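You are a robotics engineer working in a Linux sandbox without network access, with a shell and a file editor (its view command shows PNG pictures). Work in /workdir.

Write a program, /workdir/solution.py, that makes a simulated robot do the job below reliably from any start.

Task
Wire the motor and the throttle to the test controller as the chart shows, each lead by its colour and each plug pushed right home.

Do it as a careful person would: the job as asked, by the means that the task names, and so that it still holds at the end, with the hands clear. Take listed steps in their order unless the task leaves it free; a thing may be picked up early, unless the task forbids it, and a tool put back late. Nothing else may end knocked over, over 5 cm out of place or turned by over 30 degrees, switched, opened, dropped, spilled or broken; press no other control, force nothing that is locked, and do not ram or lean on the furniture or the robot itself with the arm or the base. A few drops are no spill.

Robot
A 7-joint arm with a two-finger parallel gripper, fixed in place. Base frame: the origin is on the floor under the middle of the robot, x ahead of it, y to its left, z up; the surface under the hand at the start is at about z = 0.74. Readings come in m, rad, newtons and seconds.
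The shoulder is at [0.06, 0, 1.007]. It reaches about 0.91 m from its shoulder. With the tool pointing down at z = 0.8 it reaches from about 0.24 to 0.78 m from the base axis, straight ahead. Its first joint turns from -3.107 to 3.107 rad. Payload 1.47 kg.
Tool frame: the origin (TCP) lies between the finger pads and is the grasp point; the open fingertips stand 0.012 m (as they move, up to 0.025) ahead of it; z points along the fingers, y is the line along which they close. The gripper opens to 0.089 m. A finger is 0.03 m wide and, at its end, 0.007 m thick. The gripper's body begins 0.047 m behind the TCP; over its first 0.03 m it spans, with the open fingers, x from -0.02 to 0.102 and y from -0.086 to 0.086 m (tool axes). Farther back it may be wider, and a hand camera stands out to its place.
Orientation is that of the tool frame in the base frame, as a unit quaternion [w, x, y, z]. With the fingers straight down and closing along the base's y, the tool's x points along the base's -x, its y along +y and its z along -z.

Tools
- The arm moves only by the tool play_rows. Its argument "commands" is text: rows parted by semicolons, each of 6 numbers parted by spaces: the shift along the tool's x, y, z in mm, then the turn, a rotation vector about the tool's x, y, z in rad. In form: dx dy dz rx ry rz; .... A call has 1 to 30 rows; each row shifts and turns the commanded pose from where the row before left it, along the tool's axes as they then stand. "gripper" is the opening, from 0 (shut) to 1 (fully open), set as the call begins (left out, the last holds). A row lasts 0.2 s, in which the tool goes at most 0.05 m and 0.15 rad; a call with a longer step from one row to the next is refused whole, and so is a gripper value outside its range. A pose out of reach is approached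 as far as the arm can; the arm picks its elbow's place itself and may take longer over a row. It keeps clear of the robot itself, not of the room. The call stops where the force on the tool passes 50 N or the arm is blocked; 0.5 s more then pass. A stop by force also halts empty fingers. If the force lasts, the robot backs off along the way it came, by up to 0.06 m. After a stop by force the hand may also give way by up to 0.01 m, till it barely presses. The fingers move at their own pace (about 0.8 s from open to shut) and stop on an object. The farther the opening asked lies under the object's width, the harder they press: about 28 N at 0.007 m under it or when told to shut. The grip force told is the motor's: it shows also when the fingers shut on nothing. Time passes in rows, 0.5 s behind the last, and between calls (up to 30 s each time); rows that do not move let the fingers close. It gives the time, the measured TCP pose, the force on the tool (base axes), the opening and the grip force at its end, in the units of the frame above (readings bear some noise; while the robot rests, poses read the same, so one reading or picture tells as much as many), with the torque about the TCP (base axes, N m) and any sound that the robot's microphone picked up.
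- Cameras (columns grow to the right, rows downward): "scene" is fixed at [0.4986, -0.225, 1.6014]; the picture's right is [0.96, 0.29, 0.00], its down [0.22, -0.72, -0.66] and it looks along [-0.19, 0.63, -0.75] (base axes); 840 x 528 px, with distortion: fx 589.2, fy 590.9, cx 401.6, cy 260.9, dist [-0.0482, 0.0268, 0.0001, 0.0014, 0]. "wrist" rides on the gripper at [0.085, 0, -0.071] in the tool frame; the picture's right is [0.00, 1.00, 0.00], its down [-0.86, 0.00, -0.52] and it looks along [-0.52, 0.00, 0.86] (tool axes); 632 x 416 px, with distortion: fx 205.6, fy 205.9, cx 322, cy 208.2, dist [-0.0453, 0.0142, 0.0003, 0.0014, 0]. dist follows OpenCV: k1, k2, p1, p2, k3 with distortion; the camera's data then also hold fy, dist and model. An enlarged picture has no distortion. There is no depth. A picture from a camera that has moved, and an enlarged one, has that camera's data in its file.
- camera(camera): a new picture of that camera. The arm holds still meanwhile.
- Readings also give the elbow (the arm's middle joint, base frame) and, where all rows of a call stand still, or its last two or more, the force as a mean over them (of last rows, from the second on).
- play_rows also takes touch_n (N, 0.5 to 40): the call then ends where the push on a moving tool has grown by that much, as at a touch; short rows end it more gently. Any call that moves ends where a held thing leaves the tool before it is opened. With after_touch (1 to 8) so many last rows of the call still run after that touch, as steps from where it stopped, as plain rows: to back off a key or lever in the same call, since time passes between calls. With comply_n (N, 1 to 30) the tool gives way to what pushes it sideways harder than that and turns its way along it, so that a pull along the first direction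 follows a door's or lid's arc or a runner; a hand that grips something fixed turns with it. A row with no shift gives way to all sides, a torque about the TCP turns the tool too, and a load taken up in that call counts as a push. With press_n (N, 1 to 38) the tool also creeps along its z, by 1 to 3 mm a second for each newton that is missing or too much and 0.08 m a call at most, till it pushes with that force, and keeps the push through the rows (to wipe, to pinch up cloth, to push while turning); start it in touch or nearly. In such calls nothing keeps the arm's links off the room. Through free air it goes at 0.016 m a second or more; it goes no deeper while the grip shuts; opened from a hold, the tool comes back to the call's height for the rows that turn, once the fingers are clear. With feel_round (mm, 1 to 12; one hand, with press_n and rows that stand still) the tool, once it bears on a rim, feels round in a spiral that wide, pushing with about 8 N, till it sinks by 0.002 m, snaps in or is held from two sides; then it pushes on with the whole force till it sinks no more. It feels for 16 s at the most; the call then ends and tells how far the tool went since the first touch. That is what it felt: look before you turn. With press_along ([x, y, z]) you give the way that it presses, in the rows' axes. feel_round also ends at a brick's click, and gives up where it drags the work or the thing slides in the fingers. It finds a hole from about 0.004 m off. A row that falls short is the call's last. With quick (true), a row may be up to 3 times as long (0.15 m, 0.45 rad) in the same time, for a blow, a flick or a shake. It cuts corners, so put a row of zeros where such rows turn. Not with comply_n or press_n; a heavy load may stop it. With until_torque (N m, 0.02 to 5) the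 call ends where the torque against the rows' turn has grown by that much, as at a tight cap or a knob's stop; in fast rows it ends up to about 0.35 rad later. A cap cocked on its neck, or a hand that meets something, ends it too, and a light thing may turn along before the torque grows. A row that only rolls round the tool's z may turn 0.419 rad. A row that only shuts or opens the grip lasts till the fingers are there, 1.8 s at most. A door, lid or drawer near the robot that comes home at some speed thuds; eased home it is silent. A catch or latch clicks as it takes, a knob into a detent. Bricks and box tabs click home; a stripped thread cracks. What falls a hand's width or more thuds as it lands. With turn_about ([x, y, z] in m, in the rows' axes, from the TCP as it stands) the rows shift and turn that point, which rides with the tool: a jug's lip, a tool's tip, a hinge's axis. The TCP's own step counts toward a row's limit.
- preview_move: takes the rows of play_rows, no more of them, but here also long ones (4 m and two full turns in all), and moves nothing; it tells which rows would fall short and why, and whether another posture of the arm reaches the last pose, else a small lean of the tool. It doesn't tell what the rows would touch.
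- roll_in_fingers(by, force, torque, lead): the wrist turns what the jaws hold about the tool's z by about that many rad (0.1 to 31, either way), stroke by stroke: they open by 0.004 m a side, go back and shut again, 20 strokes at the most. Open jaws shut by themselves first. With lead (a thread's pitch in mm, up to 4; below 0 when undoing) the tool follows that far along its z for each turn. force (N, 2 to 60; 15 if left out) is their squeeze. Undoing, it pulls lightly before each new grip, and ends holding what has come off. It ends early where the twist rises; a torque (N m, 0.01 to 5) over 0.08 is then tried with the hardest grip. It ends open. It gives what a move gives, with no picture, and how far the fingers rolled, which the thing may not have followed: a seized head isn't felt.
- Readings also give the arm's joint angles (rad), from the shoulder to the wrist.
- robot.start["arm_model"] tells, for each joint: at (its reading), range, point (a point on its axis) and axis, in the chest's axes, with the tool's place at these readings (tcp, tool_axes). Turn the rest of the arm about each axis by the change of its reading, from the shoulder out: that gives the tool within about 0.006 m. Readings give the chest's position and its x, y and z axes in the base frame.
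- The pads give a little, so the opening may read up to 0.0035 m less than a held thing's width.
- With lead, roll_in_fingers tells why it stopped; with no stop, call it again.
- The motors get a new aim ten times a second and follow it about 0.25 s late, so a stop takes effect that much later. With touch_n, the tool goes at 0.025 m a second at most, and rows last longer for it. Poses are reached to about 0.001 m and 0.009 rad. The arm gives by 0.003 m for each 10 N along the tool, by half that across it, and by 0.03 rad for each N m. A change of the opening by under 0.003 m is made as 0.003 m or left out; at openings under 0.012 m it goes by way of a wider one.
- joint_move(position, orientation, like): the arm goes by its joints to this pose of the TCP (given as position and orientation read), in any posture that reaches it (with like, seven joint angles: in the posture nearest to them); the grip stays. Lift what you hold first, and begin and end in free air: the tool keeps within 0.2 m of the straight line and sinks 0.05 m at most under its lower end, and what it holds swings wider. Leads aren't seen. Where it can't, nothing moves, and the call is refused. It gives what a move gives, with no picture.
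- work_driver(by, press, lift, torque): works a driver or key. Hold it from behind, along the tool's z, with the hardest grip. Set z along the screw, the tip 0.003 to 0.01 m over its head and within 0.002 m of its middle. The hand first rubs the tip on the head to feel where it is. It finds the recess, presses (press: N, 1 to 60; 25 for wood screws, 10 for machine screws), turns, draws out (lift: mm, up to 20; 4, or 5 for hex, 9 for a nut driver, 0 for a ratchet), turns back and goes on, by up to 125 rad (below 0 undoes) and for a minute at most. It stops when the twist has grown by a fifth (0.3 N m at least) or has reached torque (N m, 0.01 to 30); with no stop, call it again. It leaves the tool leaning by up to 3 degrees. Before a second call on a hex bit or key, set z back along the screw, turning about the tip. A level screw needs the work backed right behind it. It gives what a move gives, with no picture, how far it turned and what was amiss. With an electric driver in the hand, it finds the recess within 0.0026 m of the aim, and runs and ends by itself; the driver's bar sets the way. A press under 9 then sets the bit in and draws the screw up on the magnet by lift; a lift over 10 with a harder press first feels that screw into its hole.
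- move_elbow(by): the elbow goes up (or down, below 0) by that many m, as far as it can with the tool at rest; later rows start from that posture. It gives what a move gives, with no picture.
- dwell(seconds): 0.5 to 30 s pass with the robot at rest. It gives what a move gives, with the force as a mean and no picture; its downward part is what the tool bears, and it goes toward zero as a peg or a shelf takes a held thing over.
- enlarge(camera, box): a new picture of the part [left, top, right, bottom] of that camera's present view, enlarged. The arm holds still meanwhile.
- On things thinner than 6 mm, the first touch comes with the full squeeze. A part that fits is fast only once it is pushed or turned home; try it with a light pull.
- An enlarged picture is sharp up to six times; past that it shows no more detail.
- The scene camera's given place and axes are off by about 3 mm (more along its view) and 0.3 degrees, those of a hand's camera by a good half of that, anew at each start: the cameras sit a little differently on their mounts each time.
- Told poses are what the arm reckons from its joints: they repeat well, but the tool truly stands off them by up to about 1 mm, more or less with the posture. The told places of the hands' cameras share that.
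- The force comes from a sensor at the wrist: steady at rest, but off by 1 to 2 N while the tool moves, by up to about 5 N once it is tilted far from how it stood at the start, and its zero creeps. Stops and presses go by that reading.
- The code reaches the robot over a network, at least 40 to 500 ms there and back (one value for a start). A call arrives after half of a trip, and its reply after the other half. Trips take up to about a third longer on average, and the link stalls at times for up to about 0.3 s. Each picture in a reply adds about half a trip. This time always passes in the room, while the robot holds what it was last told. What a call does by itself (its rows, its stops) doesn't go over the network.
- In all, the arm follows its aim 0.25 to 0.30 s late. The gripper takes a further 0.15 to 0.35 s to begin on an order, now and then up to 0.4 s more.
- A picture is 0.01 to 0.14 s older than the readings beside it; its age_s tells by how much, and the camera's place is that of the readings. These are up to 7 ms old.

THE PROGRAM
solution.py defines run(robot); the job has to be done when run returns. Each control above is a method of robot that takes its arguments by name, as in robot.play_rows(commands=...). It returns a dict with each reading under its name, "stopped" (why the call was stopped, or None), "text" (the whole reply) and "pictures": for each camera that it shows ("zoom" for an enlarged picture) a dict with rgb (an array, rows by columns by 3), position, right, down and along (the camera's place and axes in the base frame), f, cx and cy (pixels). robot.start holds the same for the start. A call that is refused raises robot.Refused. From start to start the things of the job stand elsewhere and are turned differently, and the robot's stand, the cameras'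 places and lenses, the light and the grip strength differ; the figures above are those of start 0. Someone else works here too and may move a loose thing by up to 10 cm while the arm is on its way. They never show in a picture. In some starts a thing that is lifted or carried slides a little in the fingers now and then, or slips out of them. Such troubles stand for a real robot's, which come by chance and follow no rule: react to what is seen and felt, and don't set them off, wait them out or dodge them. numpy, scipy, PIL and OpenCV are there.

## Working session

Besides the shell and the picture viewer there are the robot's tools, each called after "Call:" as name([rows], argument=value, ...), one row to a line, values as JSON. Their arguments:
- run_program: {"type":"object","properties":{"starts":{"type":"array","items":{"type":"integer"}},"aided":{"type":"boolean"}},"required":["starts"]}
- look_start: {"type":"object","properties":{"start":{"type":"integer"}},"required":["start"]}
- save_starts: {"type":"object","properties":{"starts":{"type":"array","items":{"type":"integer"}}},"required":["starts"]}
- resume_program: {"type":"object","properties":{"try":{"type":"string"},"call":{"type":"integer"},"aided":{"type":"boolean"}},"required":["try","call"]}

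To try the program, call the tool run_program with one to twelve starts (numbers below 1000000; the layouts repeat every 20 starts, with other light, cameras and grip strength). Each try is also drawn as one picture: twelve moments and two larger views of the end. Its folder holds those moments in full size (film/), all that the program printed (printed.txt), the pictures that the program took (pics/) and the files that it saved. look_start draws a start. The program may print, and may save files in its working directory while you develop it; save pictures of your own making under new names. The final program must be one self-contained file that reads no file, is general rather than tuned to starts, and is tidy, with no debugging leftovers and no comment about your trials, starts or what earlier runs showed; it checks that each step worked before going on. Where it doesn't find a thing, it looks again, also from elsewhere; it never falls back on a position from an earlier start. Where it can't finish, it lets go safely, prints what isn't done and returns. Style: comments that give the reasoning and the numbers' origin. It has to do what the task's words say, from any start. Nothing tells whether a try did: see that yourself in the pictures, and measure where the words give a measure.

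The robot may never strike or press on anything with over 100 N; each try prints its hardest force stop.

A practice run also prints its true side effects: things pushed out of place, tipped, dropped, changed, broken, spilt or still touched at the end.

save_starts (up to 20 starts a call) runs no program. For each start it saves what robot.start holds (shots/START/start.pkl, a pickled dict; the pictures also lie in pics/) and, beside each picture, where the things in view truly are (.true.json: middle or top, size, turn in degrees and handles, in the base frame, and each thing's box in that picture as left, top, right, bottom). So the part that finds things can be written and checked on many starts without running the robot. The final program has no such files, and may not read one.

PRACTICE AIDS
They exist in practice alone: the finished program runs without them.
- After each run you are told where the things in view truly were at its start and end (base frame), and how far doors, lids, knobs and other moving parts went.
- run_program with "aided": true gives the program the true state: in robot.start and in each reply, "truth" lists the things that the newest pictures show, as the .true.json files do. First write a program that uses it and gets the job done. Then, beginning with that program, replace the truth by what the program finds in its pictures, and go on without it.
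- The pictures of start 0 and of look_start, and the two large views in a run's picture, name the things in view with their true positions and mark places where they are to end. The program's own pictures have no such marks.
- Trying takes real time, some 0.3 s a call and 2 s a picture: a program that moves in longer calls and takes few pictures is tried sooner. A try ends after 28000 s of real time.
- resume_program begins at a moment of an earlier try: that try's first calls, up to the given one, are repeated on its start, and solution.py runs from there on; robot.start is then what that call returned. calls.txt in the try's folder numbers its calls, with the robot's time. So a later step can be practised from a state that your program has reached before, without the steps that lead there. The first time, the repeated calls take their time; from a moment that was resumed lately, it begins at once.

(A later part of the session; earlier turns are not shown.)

View /workdir/tmp/m0.png

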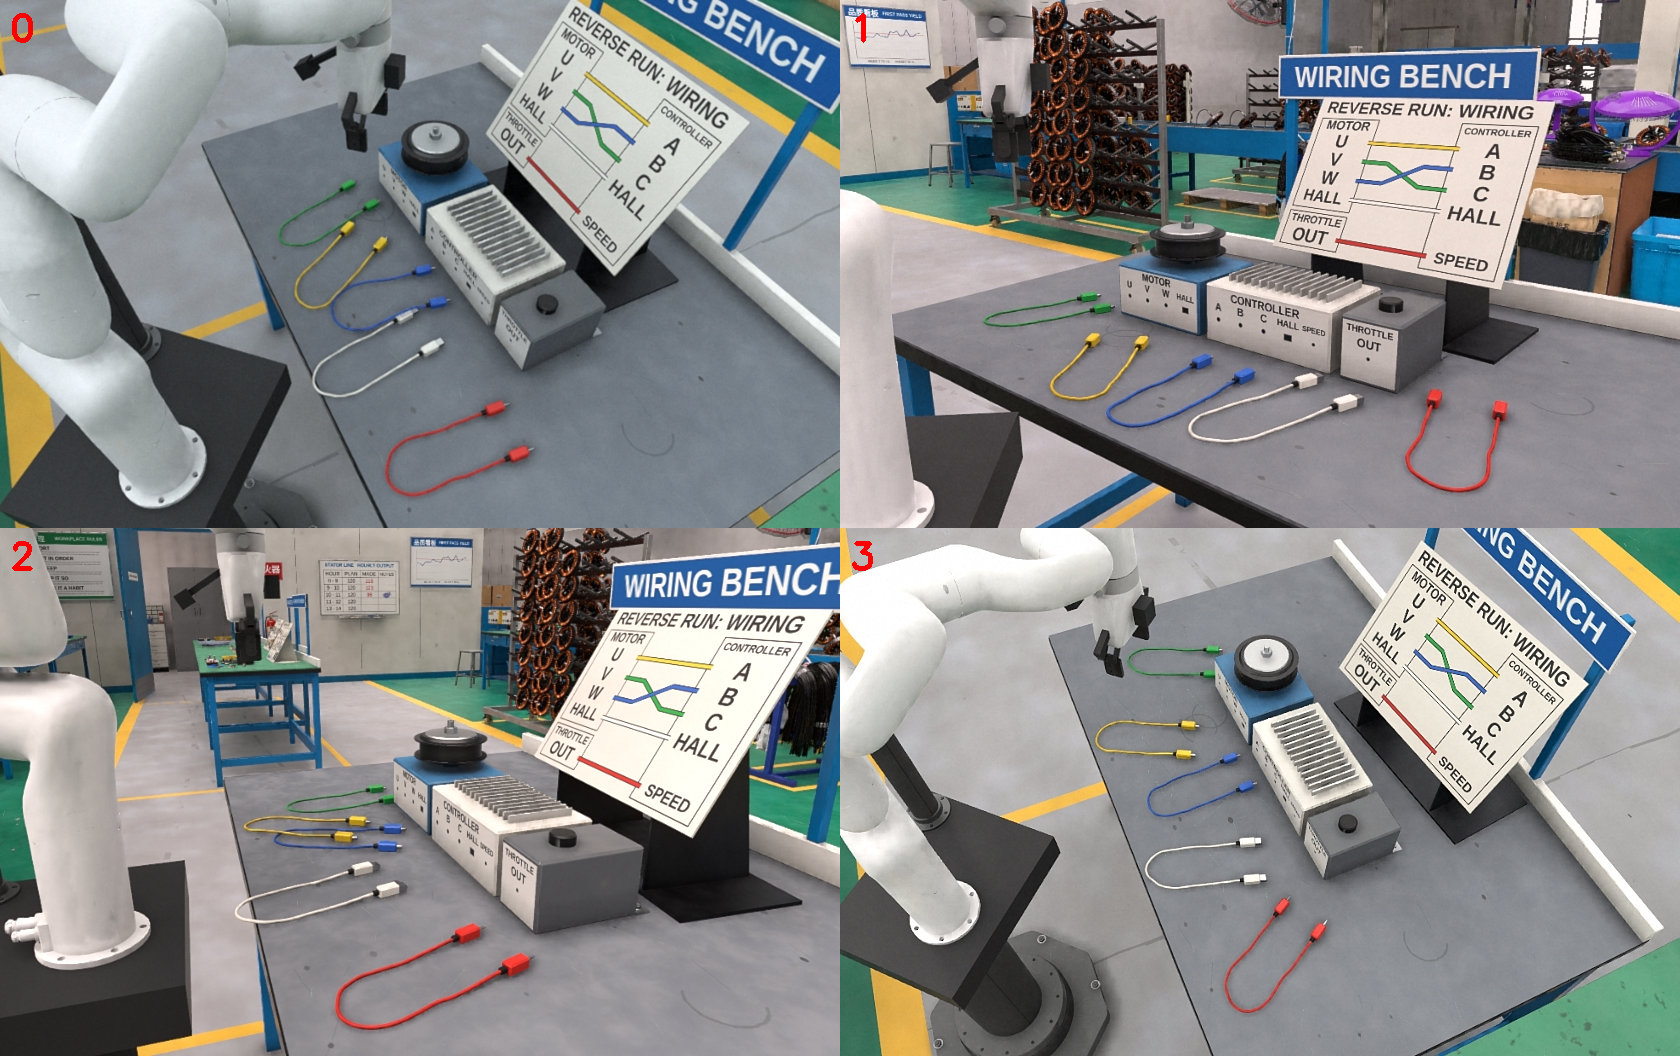

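View /workdir/tmp/m1.png

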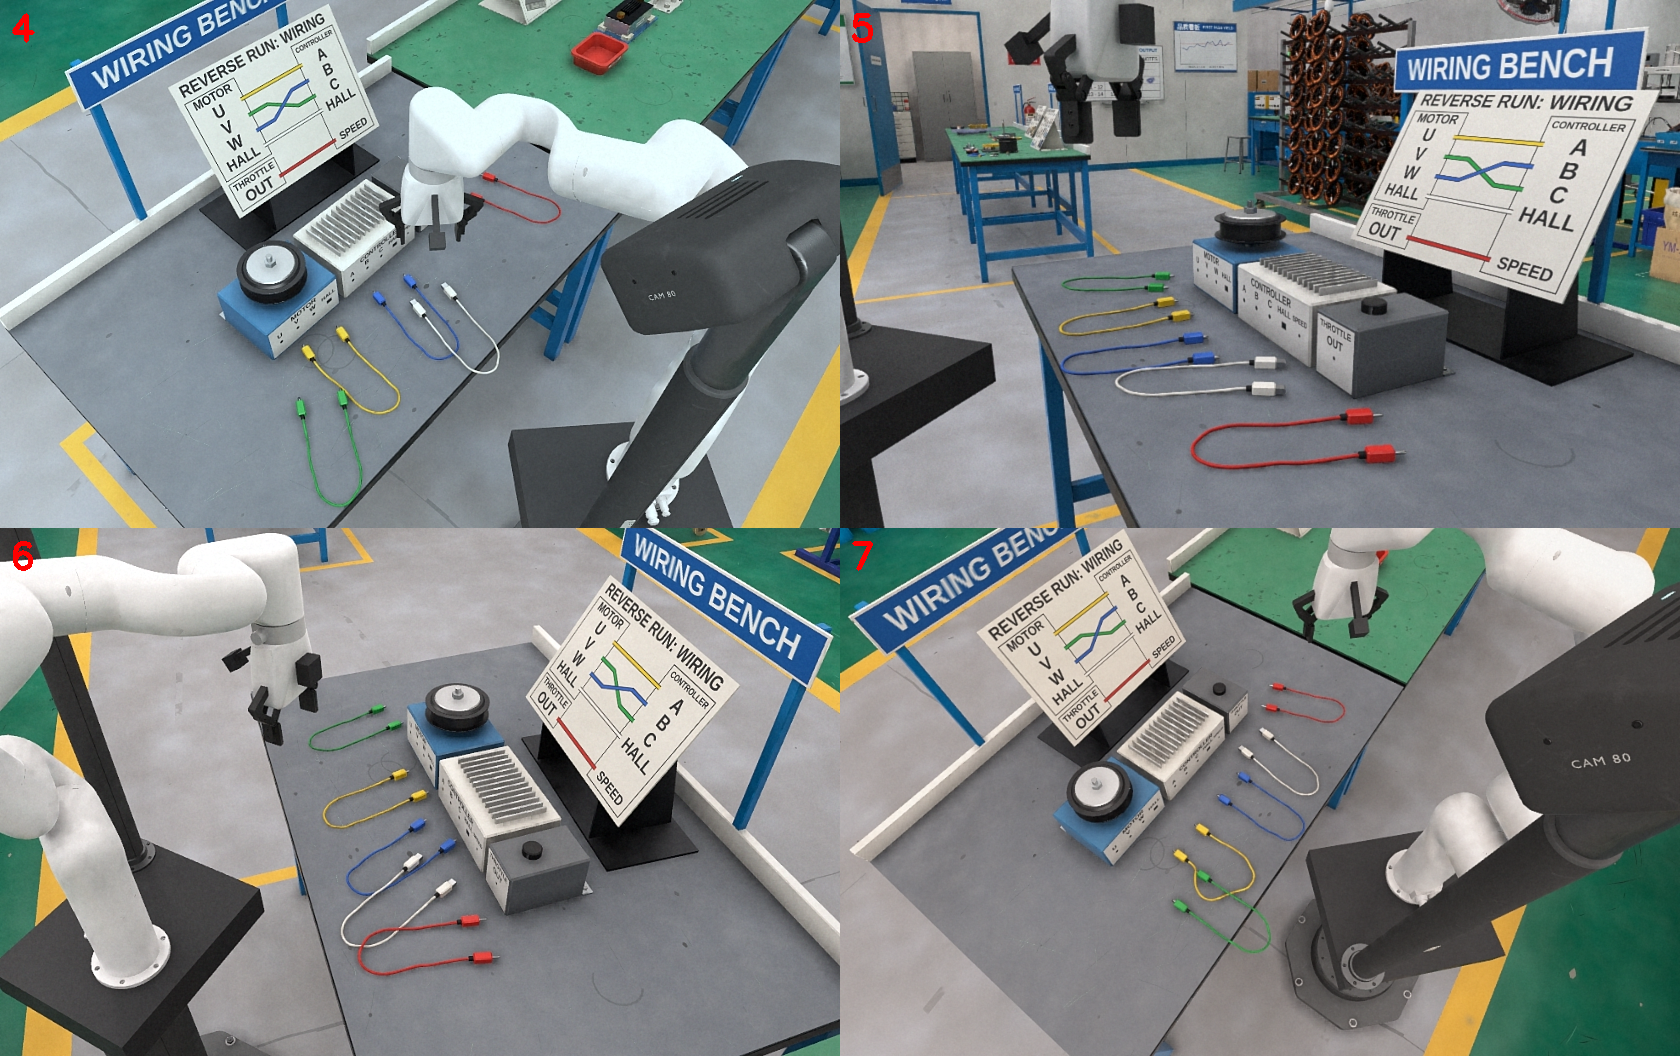

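View /workdir/tmp/m2.png

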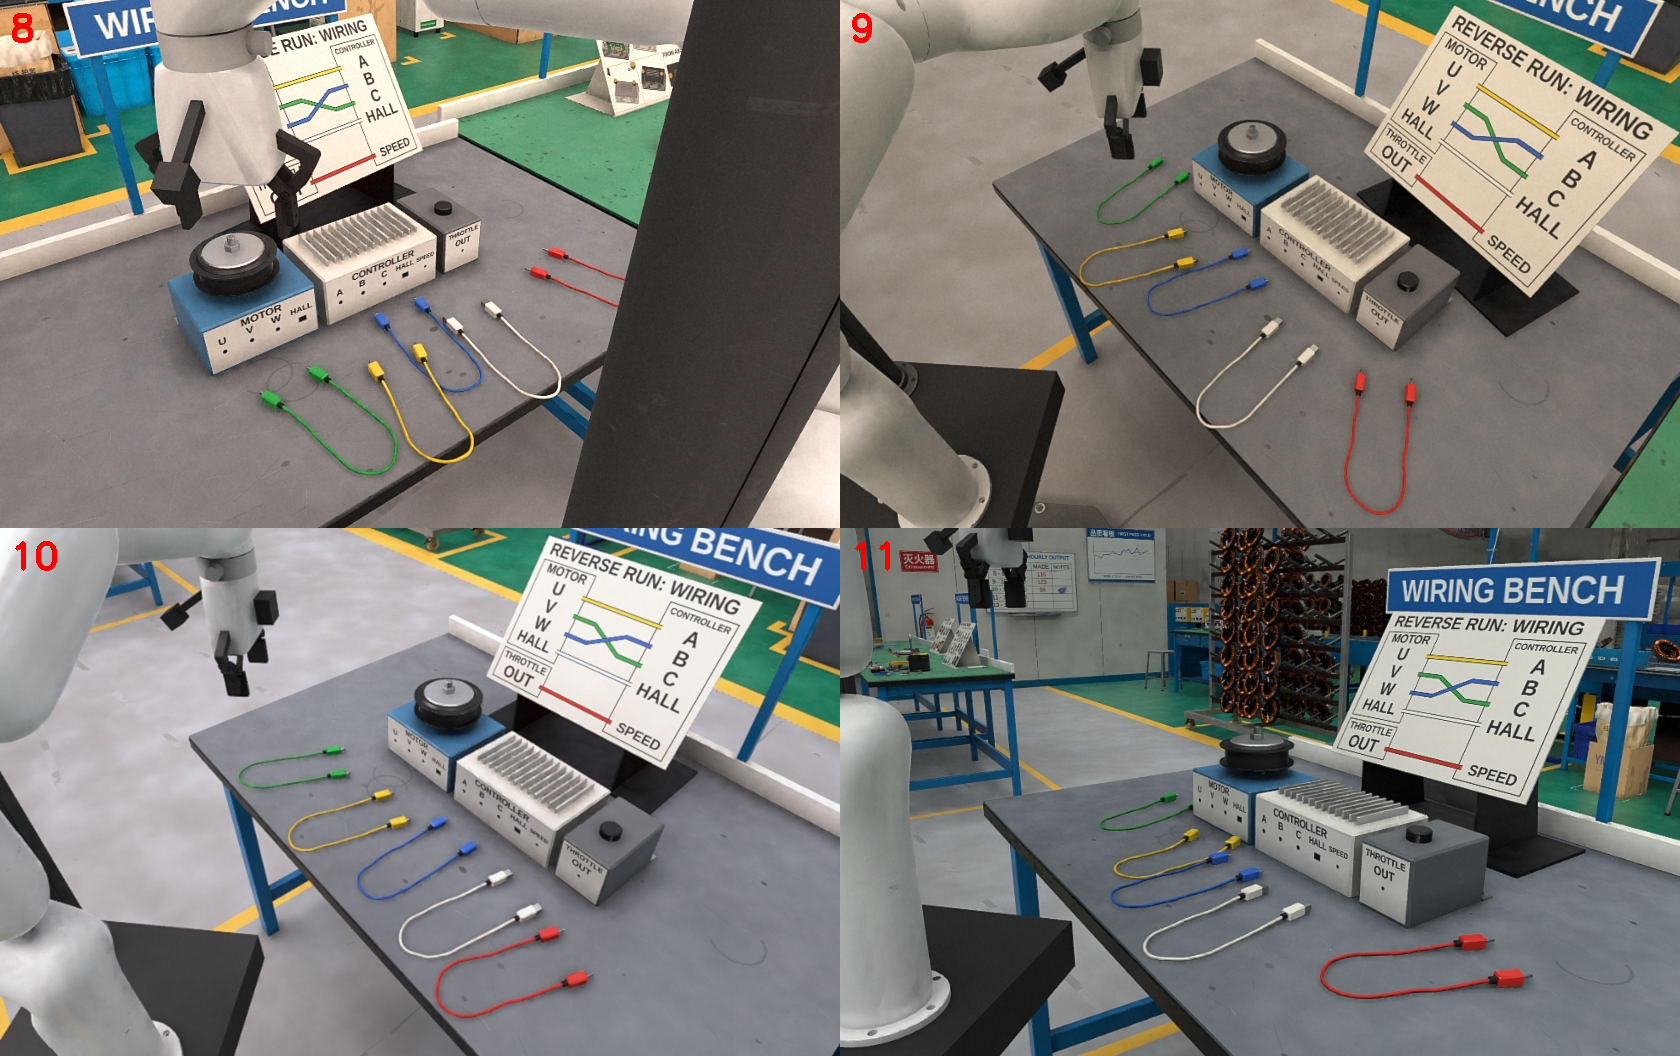

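View /workdir/tmp/m3.png

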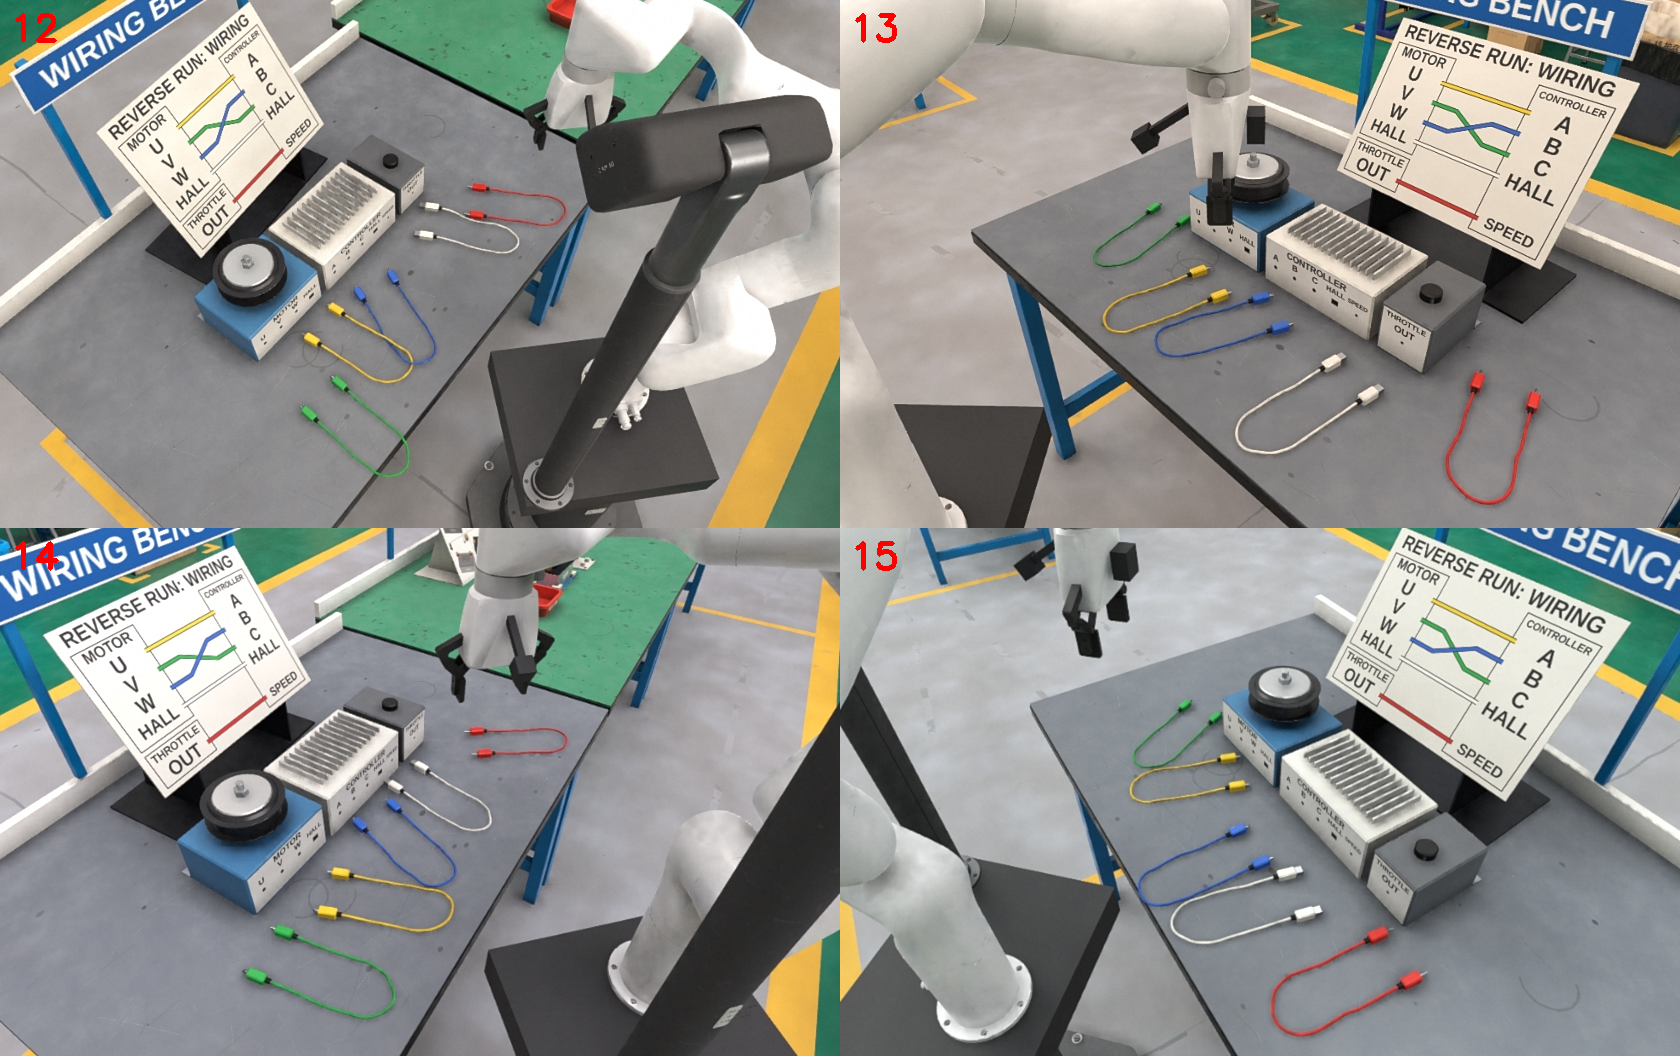

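View /workdir/tmp/m4.png

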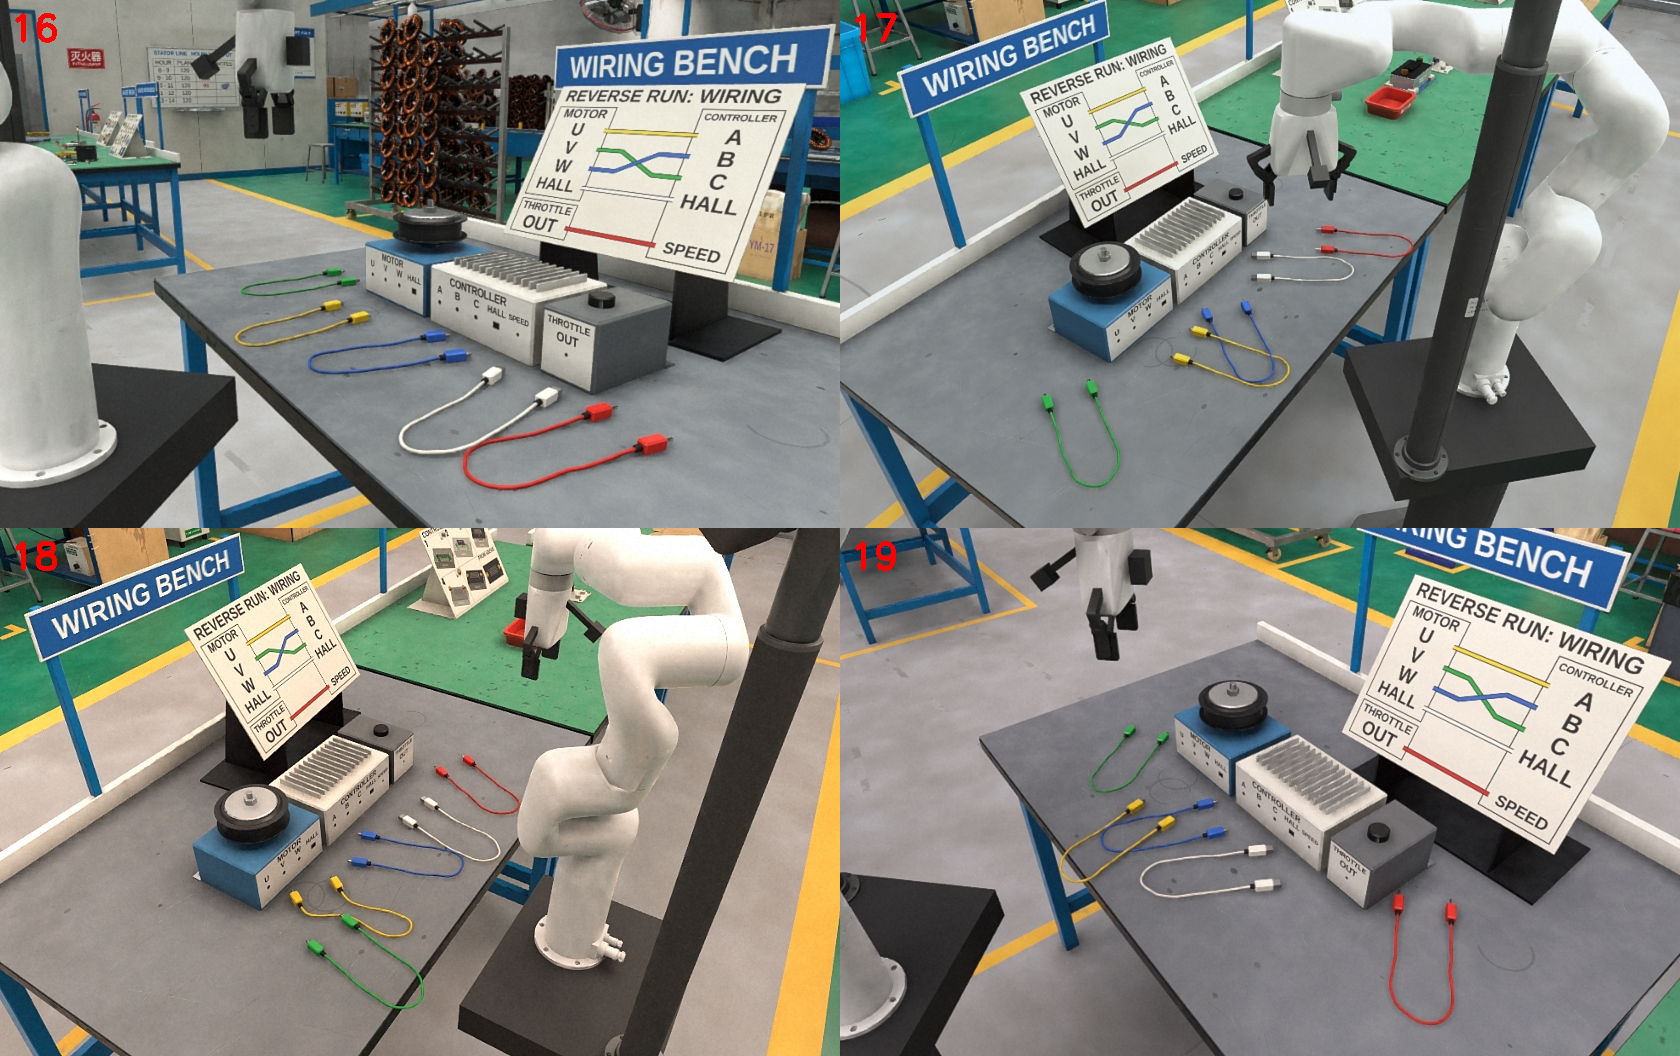

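```bash
cd /workdir; python3 -c "
import json, numpy as np
for s in range(20):
    t=json.load(open(f'shots/{s}/pics/000_scene.true.json'))['things']
    names=set(x['name'] for x in t)
    out=[]
    for x in t:
        if 'plug' in x['name']:
            out.append('%s(%.2f,%.2f,%.3f,%d%s)'%(x['name'][0],*x['centre'],x['yaw'],'' if x['tilt']==90 else ' t%d'%x['tilt']))
    print(s,' '.join(out), [n for n in names if 'plug' not in n and 'lead' not in n])
"
```

```text
0 y(0.15,0.54,0.747,-16) y(0.23,0.52,0.747,-16) g(0.11,0.66,0.747,-31) g(0.17,0.62,0.747,-31) b(0.33,0.48,0.747,-55) b(0.37,0.41,0.747,-55) w(0.32,0.37,0.747,-40) w(0.39,0.32,0.747,-40) r(0.51,0.24,0.747,-52) r(0.56,0.18,0.747,-52) []
1 y(0.23,0.45,0.747,-15) y(0.31,0.43,0.747,-15) g(0.21,0.68,0.747,-67) g(0.24,0.61,0.747,-67) b(0.40,0.34,0.747,-46) b(0.46,0.28,0.747,-46) w(0.54,0.26,0.747,-64) w(0.57,0.19,0.747,-64) r(0.69,0.18,0.747,-32) r(0.76,0.14,0.747,-32) []
2 y(0.46,0.28,0.747,-122) y(0.42,0.22,0.747,-122) g(0.55,0.47,0.747,-87) g(0.56,0.39,0.747,-86) b(0.51,0.23,0.747,-114) b(0.48,0.15,0.747,-114) w(0.42,0.08,0.747,-79) w(0.43,0.00,0.747,-79) r(0.48,-0.14,0.747,-74) r(0.51,-0.21,0.747,-74) []
3 y(0.30,0.57,0.747,-73) y(0.32,0.49,0.747,-73) g(0.26,0.80,0.747,-72) g(0.28,0.73,0.747,-72) b(0.42,0.52,0.747,-44) b(0.47,0.46,0.747,-44) w(0.53,0.34,0.747,-63) w(0.56,0.27,0.747,-63) r(0.63,0.24,0.747,-16) r(0.71,0.22,0.747,-16) []
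4 y(0.35,0.59,0.747,-59) y(0.39,0.53,0.747,-59) g(0.23,0.61,0.747,-79) g(0.25,0.53,0.747,-79) b(0.48,0.45,0.747,-59) b(0.52,0.38,0.747,-59) w(0.44,0.37,0.747,-60) w(0.48,0.30,0.747,-60) r(0.76,0.20,0.747,-32) r(0.83,0.16,0.747,-32) []
5 y(0.34,0.47,0.747,-46) y(0.40,0.41,0.747,-46) g(0.26,0.62,0.747,-73) g(0.29,0.54,0.747,-73) b(0.46,0.33,0.747,-56) b(0.50,0.26,0.747,-56) w(0.59,0.27,0.747,-75) w(0.61,0.20,0.747,-75) r(0.74,0.16,0.747,-66) r(0.77,0.09,0.747,-66) []
6 y(0.24,0.61,0.747,-33) y(0.31,0.56,0.747,-33) g(0.08,0.80,0.747,-31) g(0.15,0.76,0.747,-31) b(0.35,0.49,0.747,-20) b(0.42,0.46,0.747,-19) w(0.38,0.39,0.747,-13 t88) w(0.46,0.36,0.747,-19) r(0.53,0.32,0.747,-56) r(0.58,0.26,0.747,-59) []
7 y(0.20,0.51,0.747,-46) y(0.25,0.45,0.747,-46) g(0.08,0.52,0.747,-44) g(0.14,0.46,0.747,-44 t88) b(0.32,0.39,0.747,-47) b(0.38,0.33,0.747,-47) w(0.45,0.31,0.747,-54) w(0.50,0.25,0.747,-54) r(0.58,0.22,0.747,-26) r(0.66,0.18,0.747,-26) []
8 y(0.42,0.38,0.747,-54) y(0.47,0.32,0.747,-63 t89) g(0.34,0.52,0.747,-26) g(0.40,0.47,0.747,-28) b(0.54,0.40,0.747,-52) b(0.59,0.34,0.747,-49) w(0.55,0.28,0.747,-50) w(0.60,0.22,0.747,-50) r(0.72,0.14,0.747,-26) r(0.79,0.10,0.747,-26) []
9 y(0.32,0.53,0.747,-69) y(0.35,0.46,0.747,-69) g(0.25,0.74,0.747,-36) g(0.31,0.70,0.747,-36) b(0.45,0.48,0.747,-62) b(0.49,0.41,0.747,-62) w(0.51,0.32,0.747,-40) w(0.57,0.27,0.747,-40) r(0.66,0.22,0.747,-11) r(0.74,0.21,0.747,-11) []
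10 y(0.32,0.55,0.747,-62) y(0.35,0.47,0.747,-62) g(0.19,0.68,0.747,-72) g(0.22,0.60,0.747,-72) b(0.42,0.48,0.747,-46) b(0.48,0.42,0.747,-46) w(0.53,0.36,0.747,-57) w(0.57,0.29,0.747,-57) r(0.61,0.26,0.747,-66) r(0.64,0.18,0.747,-66) []
11 y(0.23,0.55,0.747,-15) y(0.31,0.53,0.747,-15) g(0.12,0.75,0.747,-29) g(0.19,0.71,0.747,-29) b(0.30,0.45,0.747,-43) b(0.36,0.40,0.747,-43) w(0.37,0.34,0.747,-36) w(0.44,0.29,0.747,-36) r(0.66,0.26,0.747,-69) r(0.69,0.18,0.747,-69) []
12 y(0.23,0.56,0.747,-39) y(0.29,0.51,0.747,-41) g(0.08,0.57,0.747,-49) g(0.13,0.51,0.747,-49) b(0.32,0.46,0.747,-66) b(0.36,0.38,0.747,-69) w(0.45,0.30,0.747,-18) w(0.53,0.28,0.747,-18) r(0.49,0.18,0.747,-16) r(0.57,0.16,0.747,-16) []
13 y(0.37,0.53,0.747,-59) y(0.41,0.46,0.747,-59) g(0.26,0.74,0.747,-34) g(0.32,0.70,0.747,-34) b(0.48,0.46,0.747,-67) b(0.51,0.38,0.747,-67) w(0.59,0.30,0.747,-54) w(0.63,0.24,0.747,-54) r(0.80,0.27,0.747,-28) r(0.87,0.23,0.747,-28) []
14 y(0.28,0.45,0.747,-24) y(0.35,0.41,0.747,-24) g(0.19,0.56,0.747,-35) g(0.26,0.52,0.747,-35) b(0.46,0.36,0.747,-64) b(0.50,0.29,0.747,-64) w(0.55,0.28,0.747,-55) w(0.60,0.21,0.747,-55) r(0.61,0.07,0.747,-7) r(0.69,0.06,0.747,-7) []
15 y(0.27,0.55,0.747,-64) y(0.30,0.48,0.747,-64) g(0.13,0.70,0.747,-20) g(0.21,0.67,0.747,-20) b(0.33,0.38,0.747,-48) b(0.38,0.32,0.747,-48) w(0.43,0.30,0.747,-59) w(0.47,0.23,0.747,-59) r(0.58,0.22,0.747,-50) r(0.63,0.16,0.747,-50) []
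16 y(0.20,0.51,0.747,-40) y(0.27,0.46,0.747,-40) g(0.14,0.73,0.747,-52) g(0.19,0.66,0.747,-52) b(0.40,0.40,0.747,-62) b(0.44,0.33,0.747,-62) w(0.49,0.27,0.747,-24) w(0.56,0.22,0.747,-32) r(0.62,0.20,0.747,-52) r(0.67,0.13,0.747,-56) []
17 y(0.18,0.53,0.747,-32) y(0.25,0.49,0.747,-33 t89) g(0.12,0.78,0.747,-74) g(0.14,0.70,0.747,-74) b(0.30,0.47,0.747,-77) b(0.31,0.39,0.747,-81) w(0.40,0.33,0.747,-11) w(0.47,0.32,0.747,-11) r(0.47,0.17,0.747,-16) r(0.55,0.15,0.747,-16) []
18 y(0.52,0.17,0.747,-120) y(0.48,0.10,0.747,-120) g(0.42,0.25,0.747,-101) g(0.41,0.17,0.747,-101) b(0.48,0.03,0.747,-68) b(0.51,-0.04,0.747,-74) w(0.46,-0.12,0.747,-103) w(0.45,-0.20,0.747,-106) r(0.49,-0.32,0.747,-114) r(0.46,-0.39,0.747,-114) []
19 y(0.34,0.44,0.747,-34) y(0.41,0.40,0.747,-36 t89) g(0.26,0.69,0.747,-12) g(0.34,0.67,0.747,-12) b(0.47,0.47,0.747,-62) b(0.50,0.39,0.747,-63) w(0.58,0.36,0.747,-76) w(0.60,0.28,0.747,-76) r(0.81,0.27,0.747,-6) r(0.89,0.26,0.747,-6) []
```

```bash
cd /workdir; cat > solution.py <<'EOF'
import numpy as np, pickle, time
from scipy.spatial.transform import Rotation as Rot

def q2R(q):
    return Rot.from_quat([q[1], q[2], q[3], q[0]]).as_matrix()

def tool_R(yaw, pitch):
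    # yaw: direction of insertion; pitch: lean of the fingers from straight down towards that direction
    d = np.array([np.cos(yaw), np.sin(yaw), 0]); up = np.array([0, 0, 1.0])
    z = -up*np.cos(pitch) + d*np.sin(pitch)
    y = np.cross(up, d)
    x = np.cross(y, z)
    return np.column_stack([x, y, z])

class Arm:
    def __init__(s, robot):
        s.r = robot
        s.p = np.array(robot.start['position']); s.R = q2R(robot.start['orientation'])
    def go(s, p, R, **kw):
        p = np.array(p, float)
        rv = Rot.from_matrix(s.R.T @ R).as_rotvec()
        n = max(1, int(np.ceil(max(np.linalg.norm(p-s.p)/0.04, np.linalg.norm(rv)/0.13))))
        rows = []
        Rc = s.R.copy()
        for i in range(n):
            d = Rc.T @ ((p-s.p)/n) * 1000
            rows.append(' '.join('%.4f' % v for v in d) + ' ' + ' '.join('%.6f' % v for v in rv/n))
            Rc = Rc @ Rot.from_rotvec(rv/n).as_matrix()
        t=time.time()
        out = s.r.play_rows(commands='; '.join(rows), **kw)
        s.p, s.R = p, R
        print('go', p.round(4), time.time()-t, out['text'], list(out['pictures']))
        return out

def run(robot):
    a = Arm(robot)
    log = []
    yaw = np.radians(45)
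    d = np.array([np.cos(yaw), np.sin(yaw), 0]); l = np.array([-np.sin(yaw), np.cos(yaw), 0])
    c = np.array([0.36, 0.50, 0.0])
    o = a.go(c - 0.12*d + [0,0,0.95], tool_R(yaw, 0)); log.append(o)
    t=time.time(); o = robot.camera(camera='wrist'); log.append(o); print(time.time()-t, o['text'])
    t=time.time(); o = robot.enlarge(camera='wrist', box=[216,138,416,278]); log.append(o); print(time.time()-t, o['text'], {k:(v if k!='rgb' else v.shape) for k,v in o['pictures']['zoom'].items()})
    for s in (0.15, 0.0, -0.15):
        o = a.go(c - 0.08*d + s*l + [0,0,0.82], tool_R(yaw, np.radians(25))); log.append(o)
        o = robot.camera(camera='wrist'); log.append(o)
        o = robot.enlarge(camera='wrist', box=[166,100,476,304]); log.append(o)
    o = robot.enlarge(camera='scene', box=[340,150,620,380]); log.append(o)
    pickle.dump(log, open('log.pkl','wb'))
EOF
```

```text
(no output)
```

Call:
run_program(starts=[0], aided=true)

```text
start 0: the program ran to its end; ended at 8 s after 13 calls; force stops 0; side effects: none; picture: runs/002_start0/film.png
truly, at the start (base frame, m): yellow lead middle [0.158, 0.416, 0.743]; yellow plug middle [0.151, 0.54, 0.747], turned -16.0 degrees; yellow plug middle [0.228, 0.518, 0.747], turned -16.0 degrees; green lead middle [0.08, 0.54, 0.743]; green plug middle [0.106, 0.66, 0.747], turned -31.0 degrees; green plug middle [0.175, 0.619, 0.747], turned -31.0 degrees; blue lead middle [0.259, 0.378, 0.746]; blue plug middle [0.327, 0.479, 0.747], turned -55.0 degrees; blue plug middle [0.373, 0.414, 0.747], turned -55.0 degrees; white lead middle [0.279, 0.252, 0.743]; white plug middle [0.324, 0.369, 0.747], turned -40.0 degrees; white plug middle [0.386, 0.317, 0.747], turned -40.0 degrees; red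 lead middle [0.445, 0.135, 0.743]; red plug middle [0.514, 0.24, 0.747], turned -52.0 degrees; red plug middle [0.564, 0.177, 0.747], turned -52.0 degrees
truly, at the end (base frame, m): yellow lead middle [0.158, 0.416, 0.743]; yellow plug middle [0.151, 0.54, 0.747], turned -16.0 degrees; yellow plug middle [0.228, 0.518, 0.747], turned -16.0 degrees; green lead middle [0.08, 0.54, 0.743]; green plug middle [0.106, 0.66, 0.747], turned -31.0 degrees; green plug middle [0.175, 0.619, 0.747], turned -31.0 degrees; blue lead middle [0.259, 0.378, 0.746]; blue plug middle [0.327, 0.479, 0.747], turned -55.0 degrees; blue plug middle [0.373, 0.414, 0.747], turned -55.0 degrees; white lead middle [0.279, 0.252, 0.743]; white plug middle [0.324, 0.369, 0.747], turned -40.0 degrees; white plug middle [0.386, 0.317, 0.747], turned -40.0 degrees; red lead middle [0.445, 0.135, 0.743]; red plug middle [0.514, 0.24, 0.747], turned -52.0 degrees; red plug middle [0.564, 0.177, 0.747], turned -52.0 degrees; wiring chart middle [0.583, 0.694, 0.928], turned -48.0 degrees
go [0.2751 0.4151 0.95  ] 1.4655256271362305 time_s: 2.0
position: [0.2763, 0.4147, 0.9495]
orientation: [-0.002, -0.384, 0.923, 0.0]
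wrist_force: [0.2, -0.1, -0.1]
torque: [0.01, 0.01, 0.0]
grip_width: 0.0888
grasp_force: 0.0
joint angles: [1.114, 0.014, -0.024, 2.075, 0.003, 1.054, -2.843]
elbow: [0.086, 0.0499, 1.299]
joints allow a turn about the tool's z of: [5.76, -0.175]
chest position: [-0.0, -0.0001, 1.0069]
chest axes: [[1.0, 0.0, 0.0], [0.0, 1.0, 0.0], [0.0, 0.0, 1.0]] []
0.9463982582092285 taken
0.7262632846832275 2.92 times; it has an f, cx and cy of its own {'position': array([0.2155, 0.355 , 1.021 ]), 'right': array([-0.7087,  0.7055,  0.0015]), 'down': array([0.6058, 0.6073, 0.514 ]), 'along': array([ 0.3617,  0.3651, -0.8578]), 'f': 599.6, 'cx': 334.7, 'cy': 208.1, 'age_s': 0.038, 'rgb': (415, 632, 3)}
go [0.1974 0.5495 0.82  ] 1.2622764110565186 time_s: 4.0
position: [0.1974, 0.5497, 0.8203]
orientation: [0.201, -0.374, 0.902, 0.083]
wrist_force: [0.2, -0.2, 0.3]
torque: [0.02, 0.03, 0.02]
grip_width: 0.0888
grasp_force: 0.1
joint angles: [1.47, 0.367, -0.134, 2.15, -0.634, 0.311, -1.998]
elbow: [0.082, 0.1521, 1.262]
joints allow a turn about the tool's z of: [3.142, -1.222]
chest position: [-0.0, -0.0001, 1.0069]
chest axes: [[1.0, 0.0, 0.0], [0.0, 1.0, 0.0], [0.0, 0.0, 1.0]] []
go [0.3034 0.4434 0.82  ] 1.081615686416626 time_s: 5.6
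position: [0.3035, 0.4437, 0.8193]
orientation: [0.2, -0.374, 0.902, 0.084]
wrist_force: [0.0, 0.1, -0.1]
torque: [-0.02, 0.01, 0.0]
grip_width: 0.0888
grasp_force: 0.1
joint angles: [1.182, 0.211, -0.162, 2.421, -0.649, 0.11, -2.267]
elbow: [0.1102, 0.1011, 1.283]
joints allow a turn about the tool's z of: [5.061, -0.873]
chest position: [-0.0, -0.0001, 1.0069]
chest axes: [[1.0, 0.0, 0.0], [0.0, 1.0, 0.0], [0.0, 0.0, 1.0]] []
go [0.4095 0.3374 0.82  ] 1.055413007736206 time_s: 7.2
position: [0.4097, 0.338, 0.8196]
orientation: [0.199, -0.375, 0.901, 0.084]
wrist_force: [0.2, -0.3, -0.3]
torque: [0.04, 0.01, 0.02]
grip_width: 0.0888
grasp_force: 0.0
joint angles: [0.487, 0.162, 0.232, 2.541, -0.246, 0.007, -2.976]
elbow: [0.141, 0.056, 1.288]
joints allow a turn about the tool's z of: [6.283, -0.873]
chest position: [-0.0, -0.0001, 1.0069]
chest axes: [[1.0, -0.0001, 0.0], [0.0001, 1.0, 0.0], [0.0, 0.0, 1.0]] []
```

```bash
cd /workdir; ls -R runs/002_start0; cat runs/002_start0/calls.txt | cut -c1-200
```

```text
runs/002_start0:
calls.txt
film
film.png
log.pkl
pics
printed.txt
solution.py

runs/002_start0/film:
00_0s.png
01_0s.png
02_0s.png
03_6s.png
04_6s.png
05_6s.png
06_6s.png
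07_6s.png
08_6s.png
09_8s.png
10_8s.png
11_8s.png

runs/002_start0/pics:
000_scene.json
000_scene.png
000_wrist.json
000_wrist.png
002_wrist.json
002_wrist.png
003_zoom.json
003_zoom.png
005_wrist.json
005_wrist.png
006_zoom.json
006_zoom.png
009_wrist.json
009_wrist.png
010_zoom.json
010_zoom.png
012_wrist.json
012_wrist.png
013_zoom.json
013_zoom.png
014_zoom.json
014_zoom.png
1 2.0 s play_rows
2 2.1 s camera
3 2.2 s enlarge
4 4.0 s play_rows
5 4.1 s camera
6 4.2 s enlarge
7 5.6 s play_rows
8 5.7 s camera
9 5.8 s enlarge
10 7.2 s play_rows
11 7.3 s camera
12 7.4 s enlarge
13 7.5 s enlarge
```

```bash
cd /workdir; cat > mont.py <<'EOF'
import sys, cv2, numpy as np
def mont(files, out, cols=2, scale=1.0):
    ims=[cv2.imread(f) if isinstance(f,str) else f for f in files]
    ims=[cv2.resize(i,None,fx=scale,fy=scale,interpolation=cv2.INTER_AREA if scale<1 else cv2.INTER_CUBIC) for i in ims]
    h=max(i.shape[0] for i in ims); w=max(i.shape[1] for i in ims)
    rows=(len(ims)+cols-1)//cols
    M=np.zeros((rows*h,cols*w,3),np.uint8)
    for k,i in enumerate(ims):
        M[k//cols*h:k//cols*h+i.shape[0],k%cols*w:k%cols*w+i.shape[1]]=i
        if isinstance(files[k],str):
            cv2.putText(M,files[k].split('/')[-1][:-4],(k%cols*w+3,k//cols*h+14),0,0.5,(0,0,255),1)
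    cv2.imwrite(out,M)
if __name__=='__main__':
    mont(sys.argv[4:],sys.argv[1],int(sys.argv[2]),float(sys.argv[3]))
EOF
P=runs/002_start0/pics; python3 mont.py tmp/a.png 2 1 $P/002_wrist.png $P/003_zoom.png $P/005_wrist.png $P/006_zoom.png $P/009_wrist.png $P/010_zoom.png $P/012_wrist.png $P/013_zoom.png
```

```text
(no output)
```

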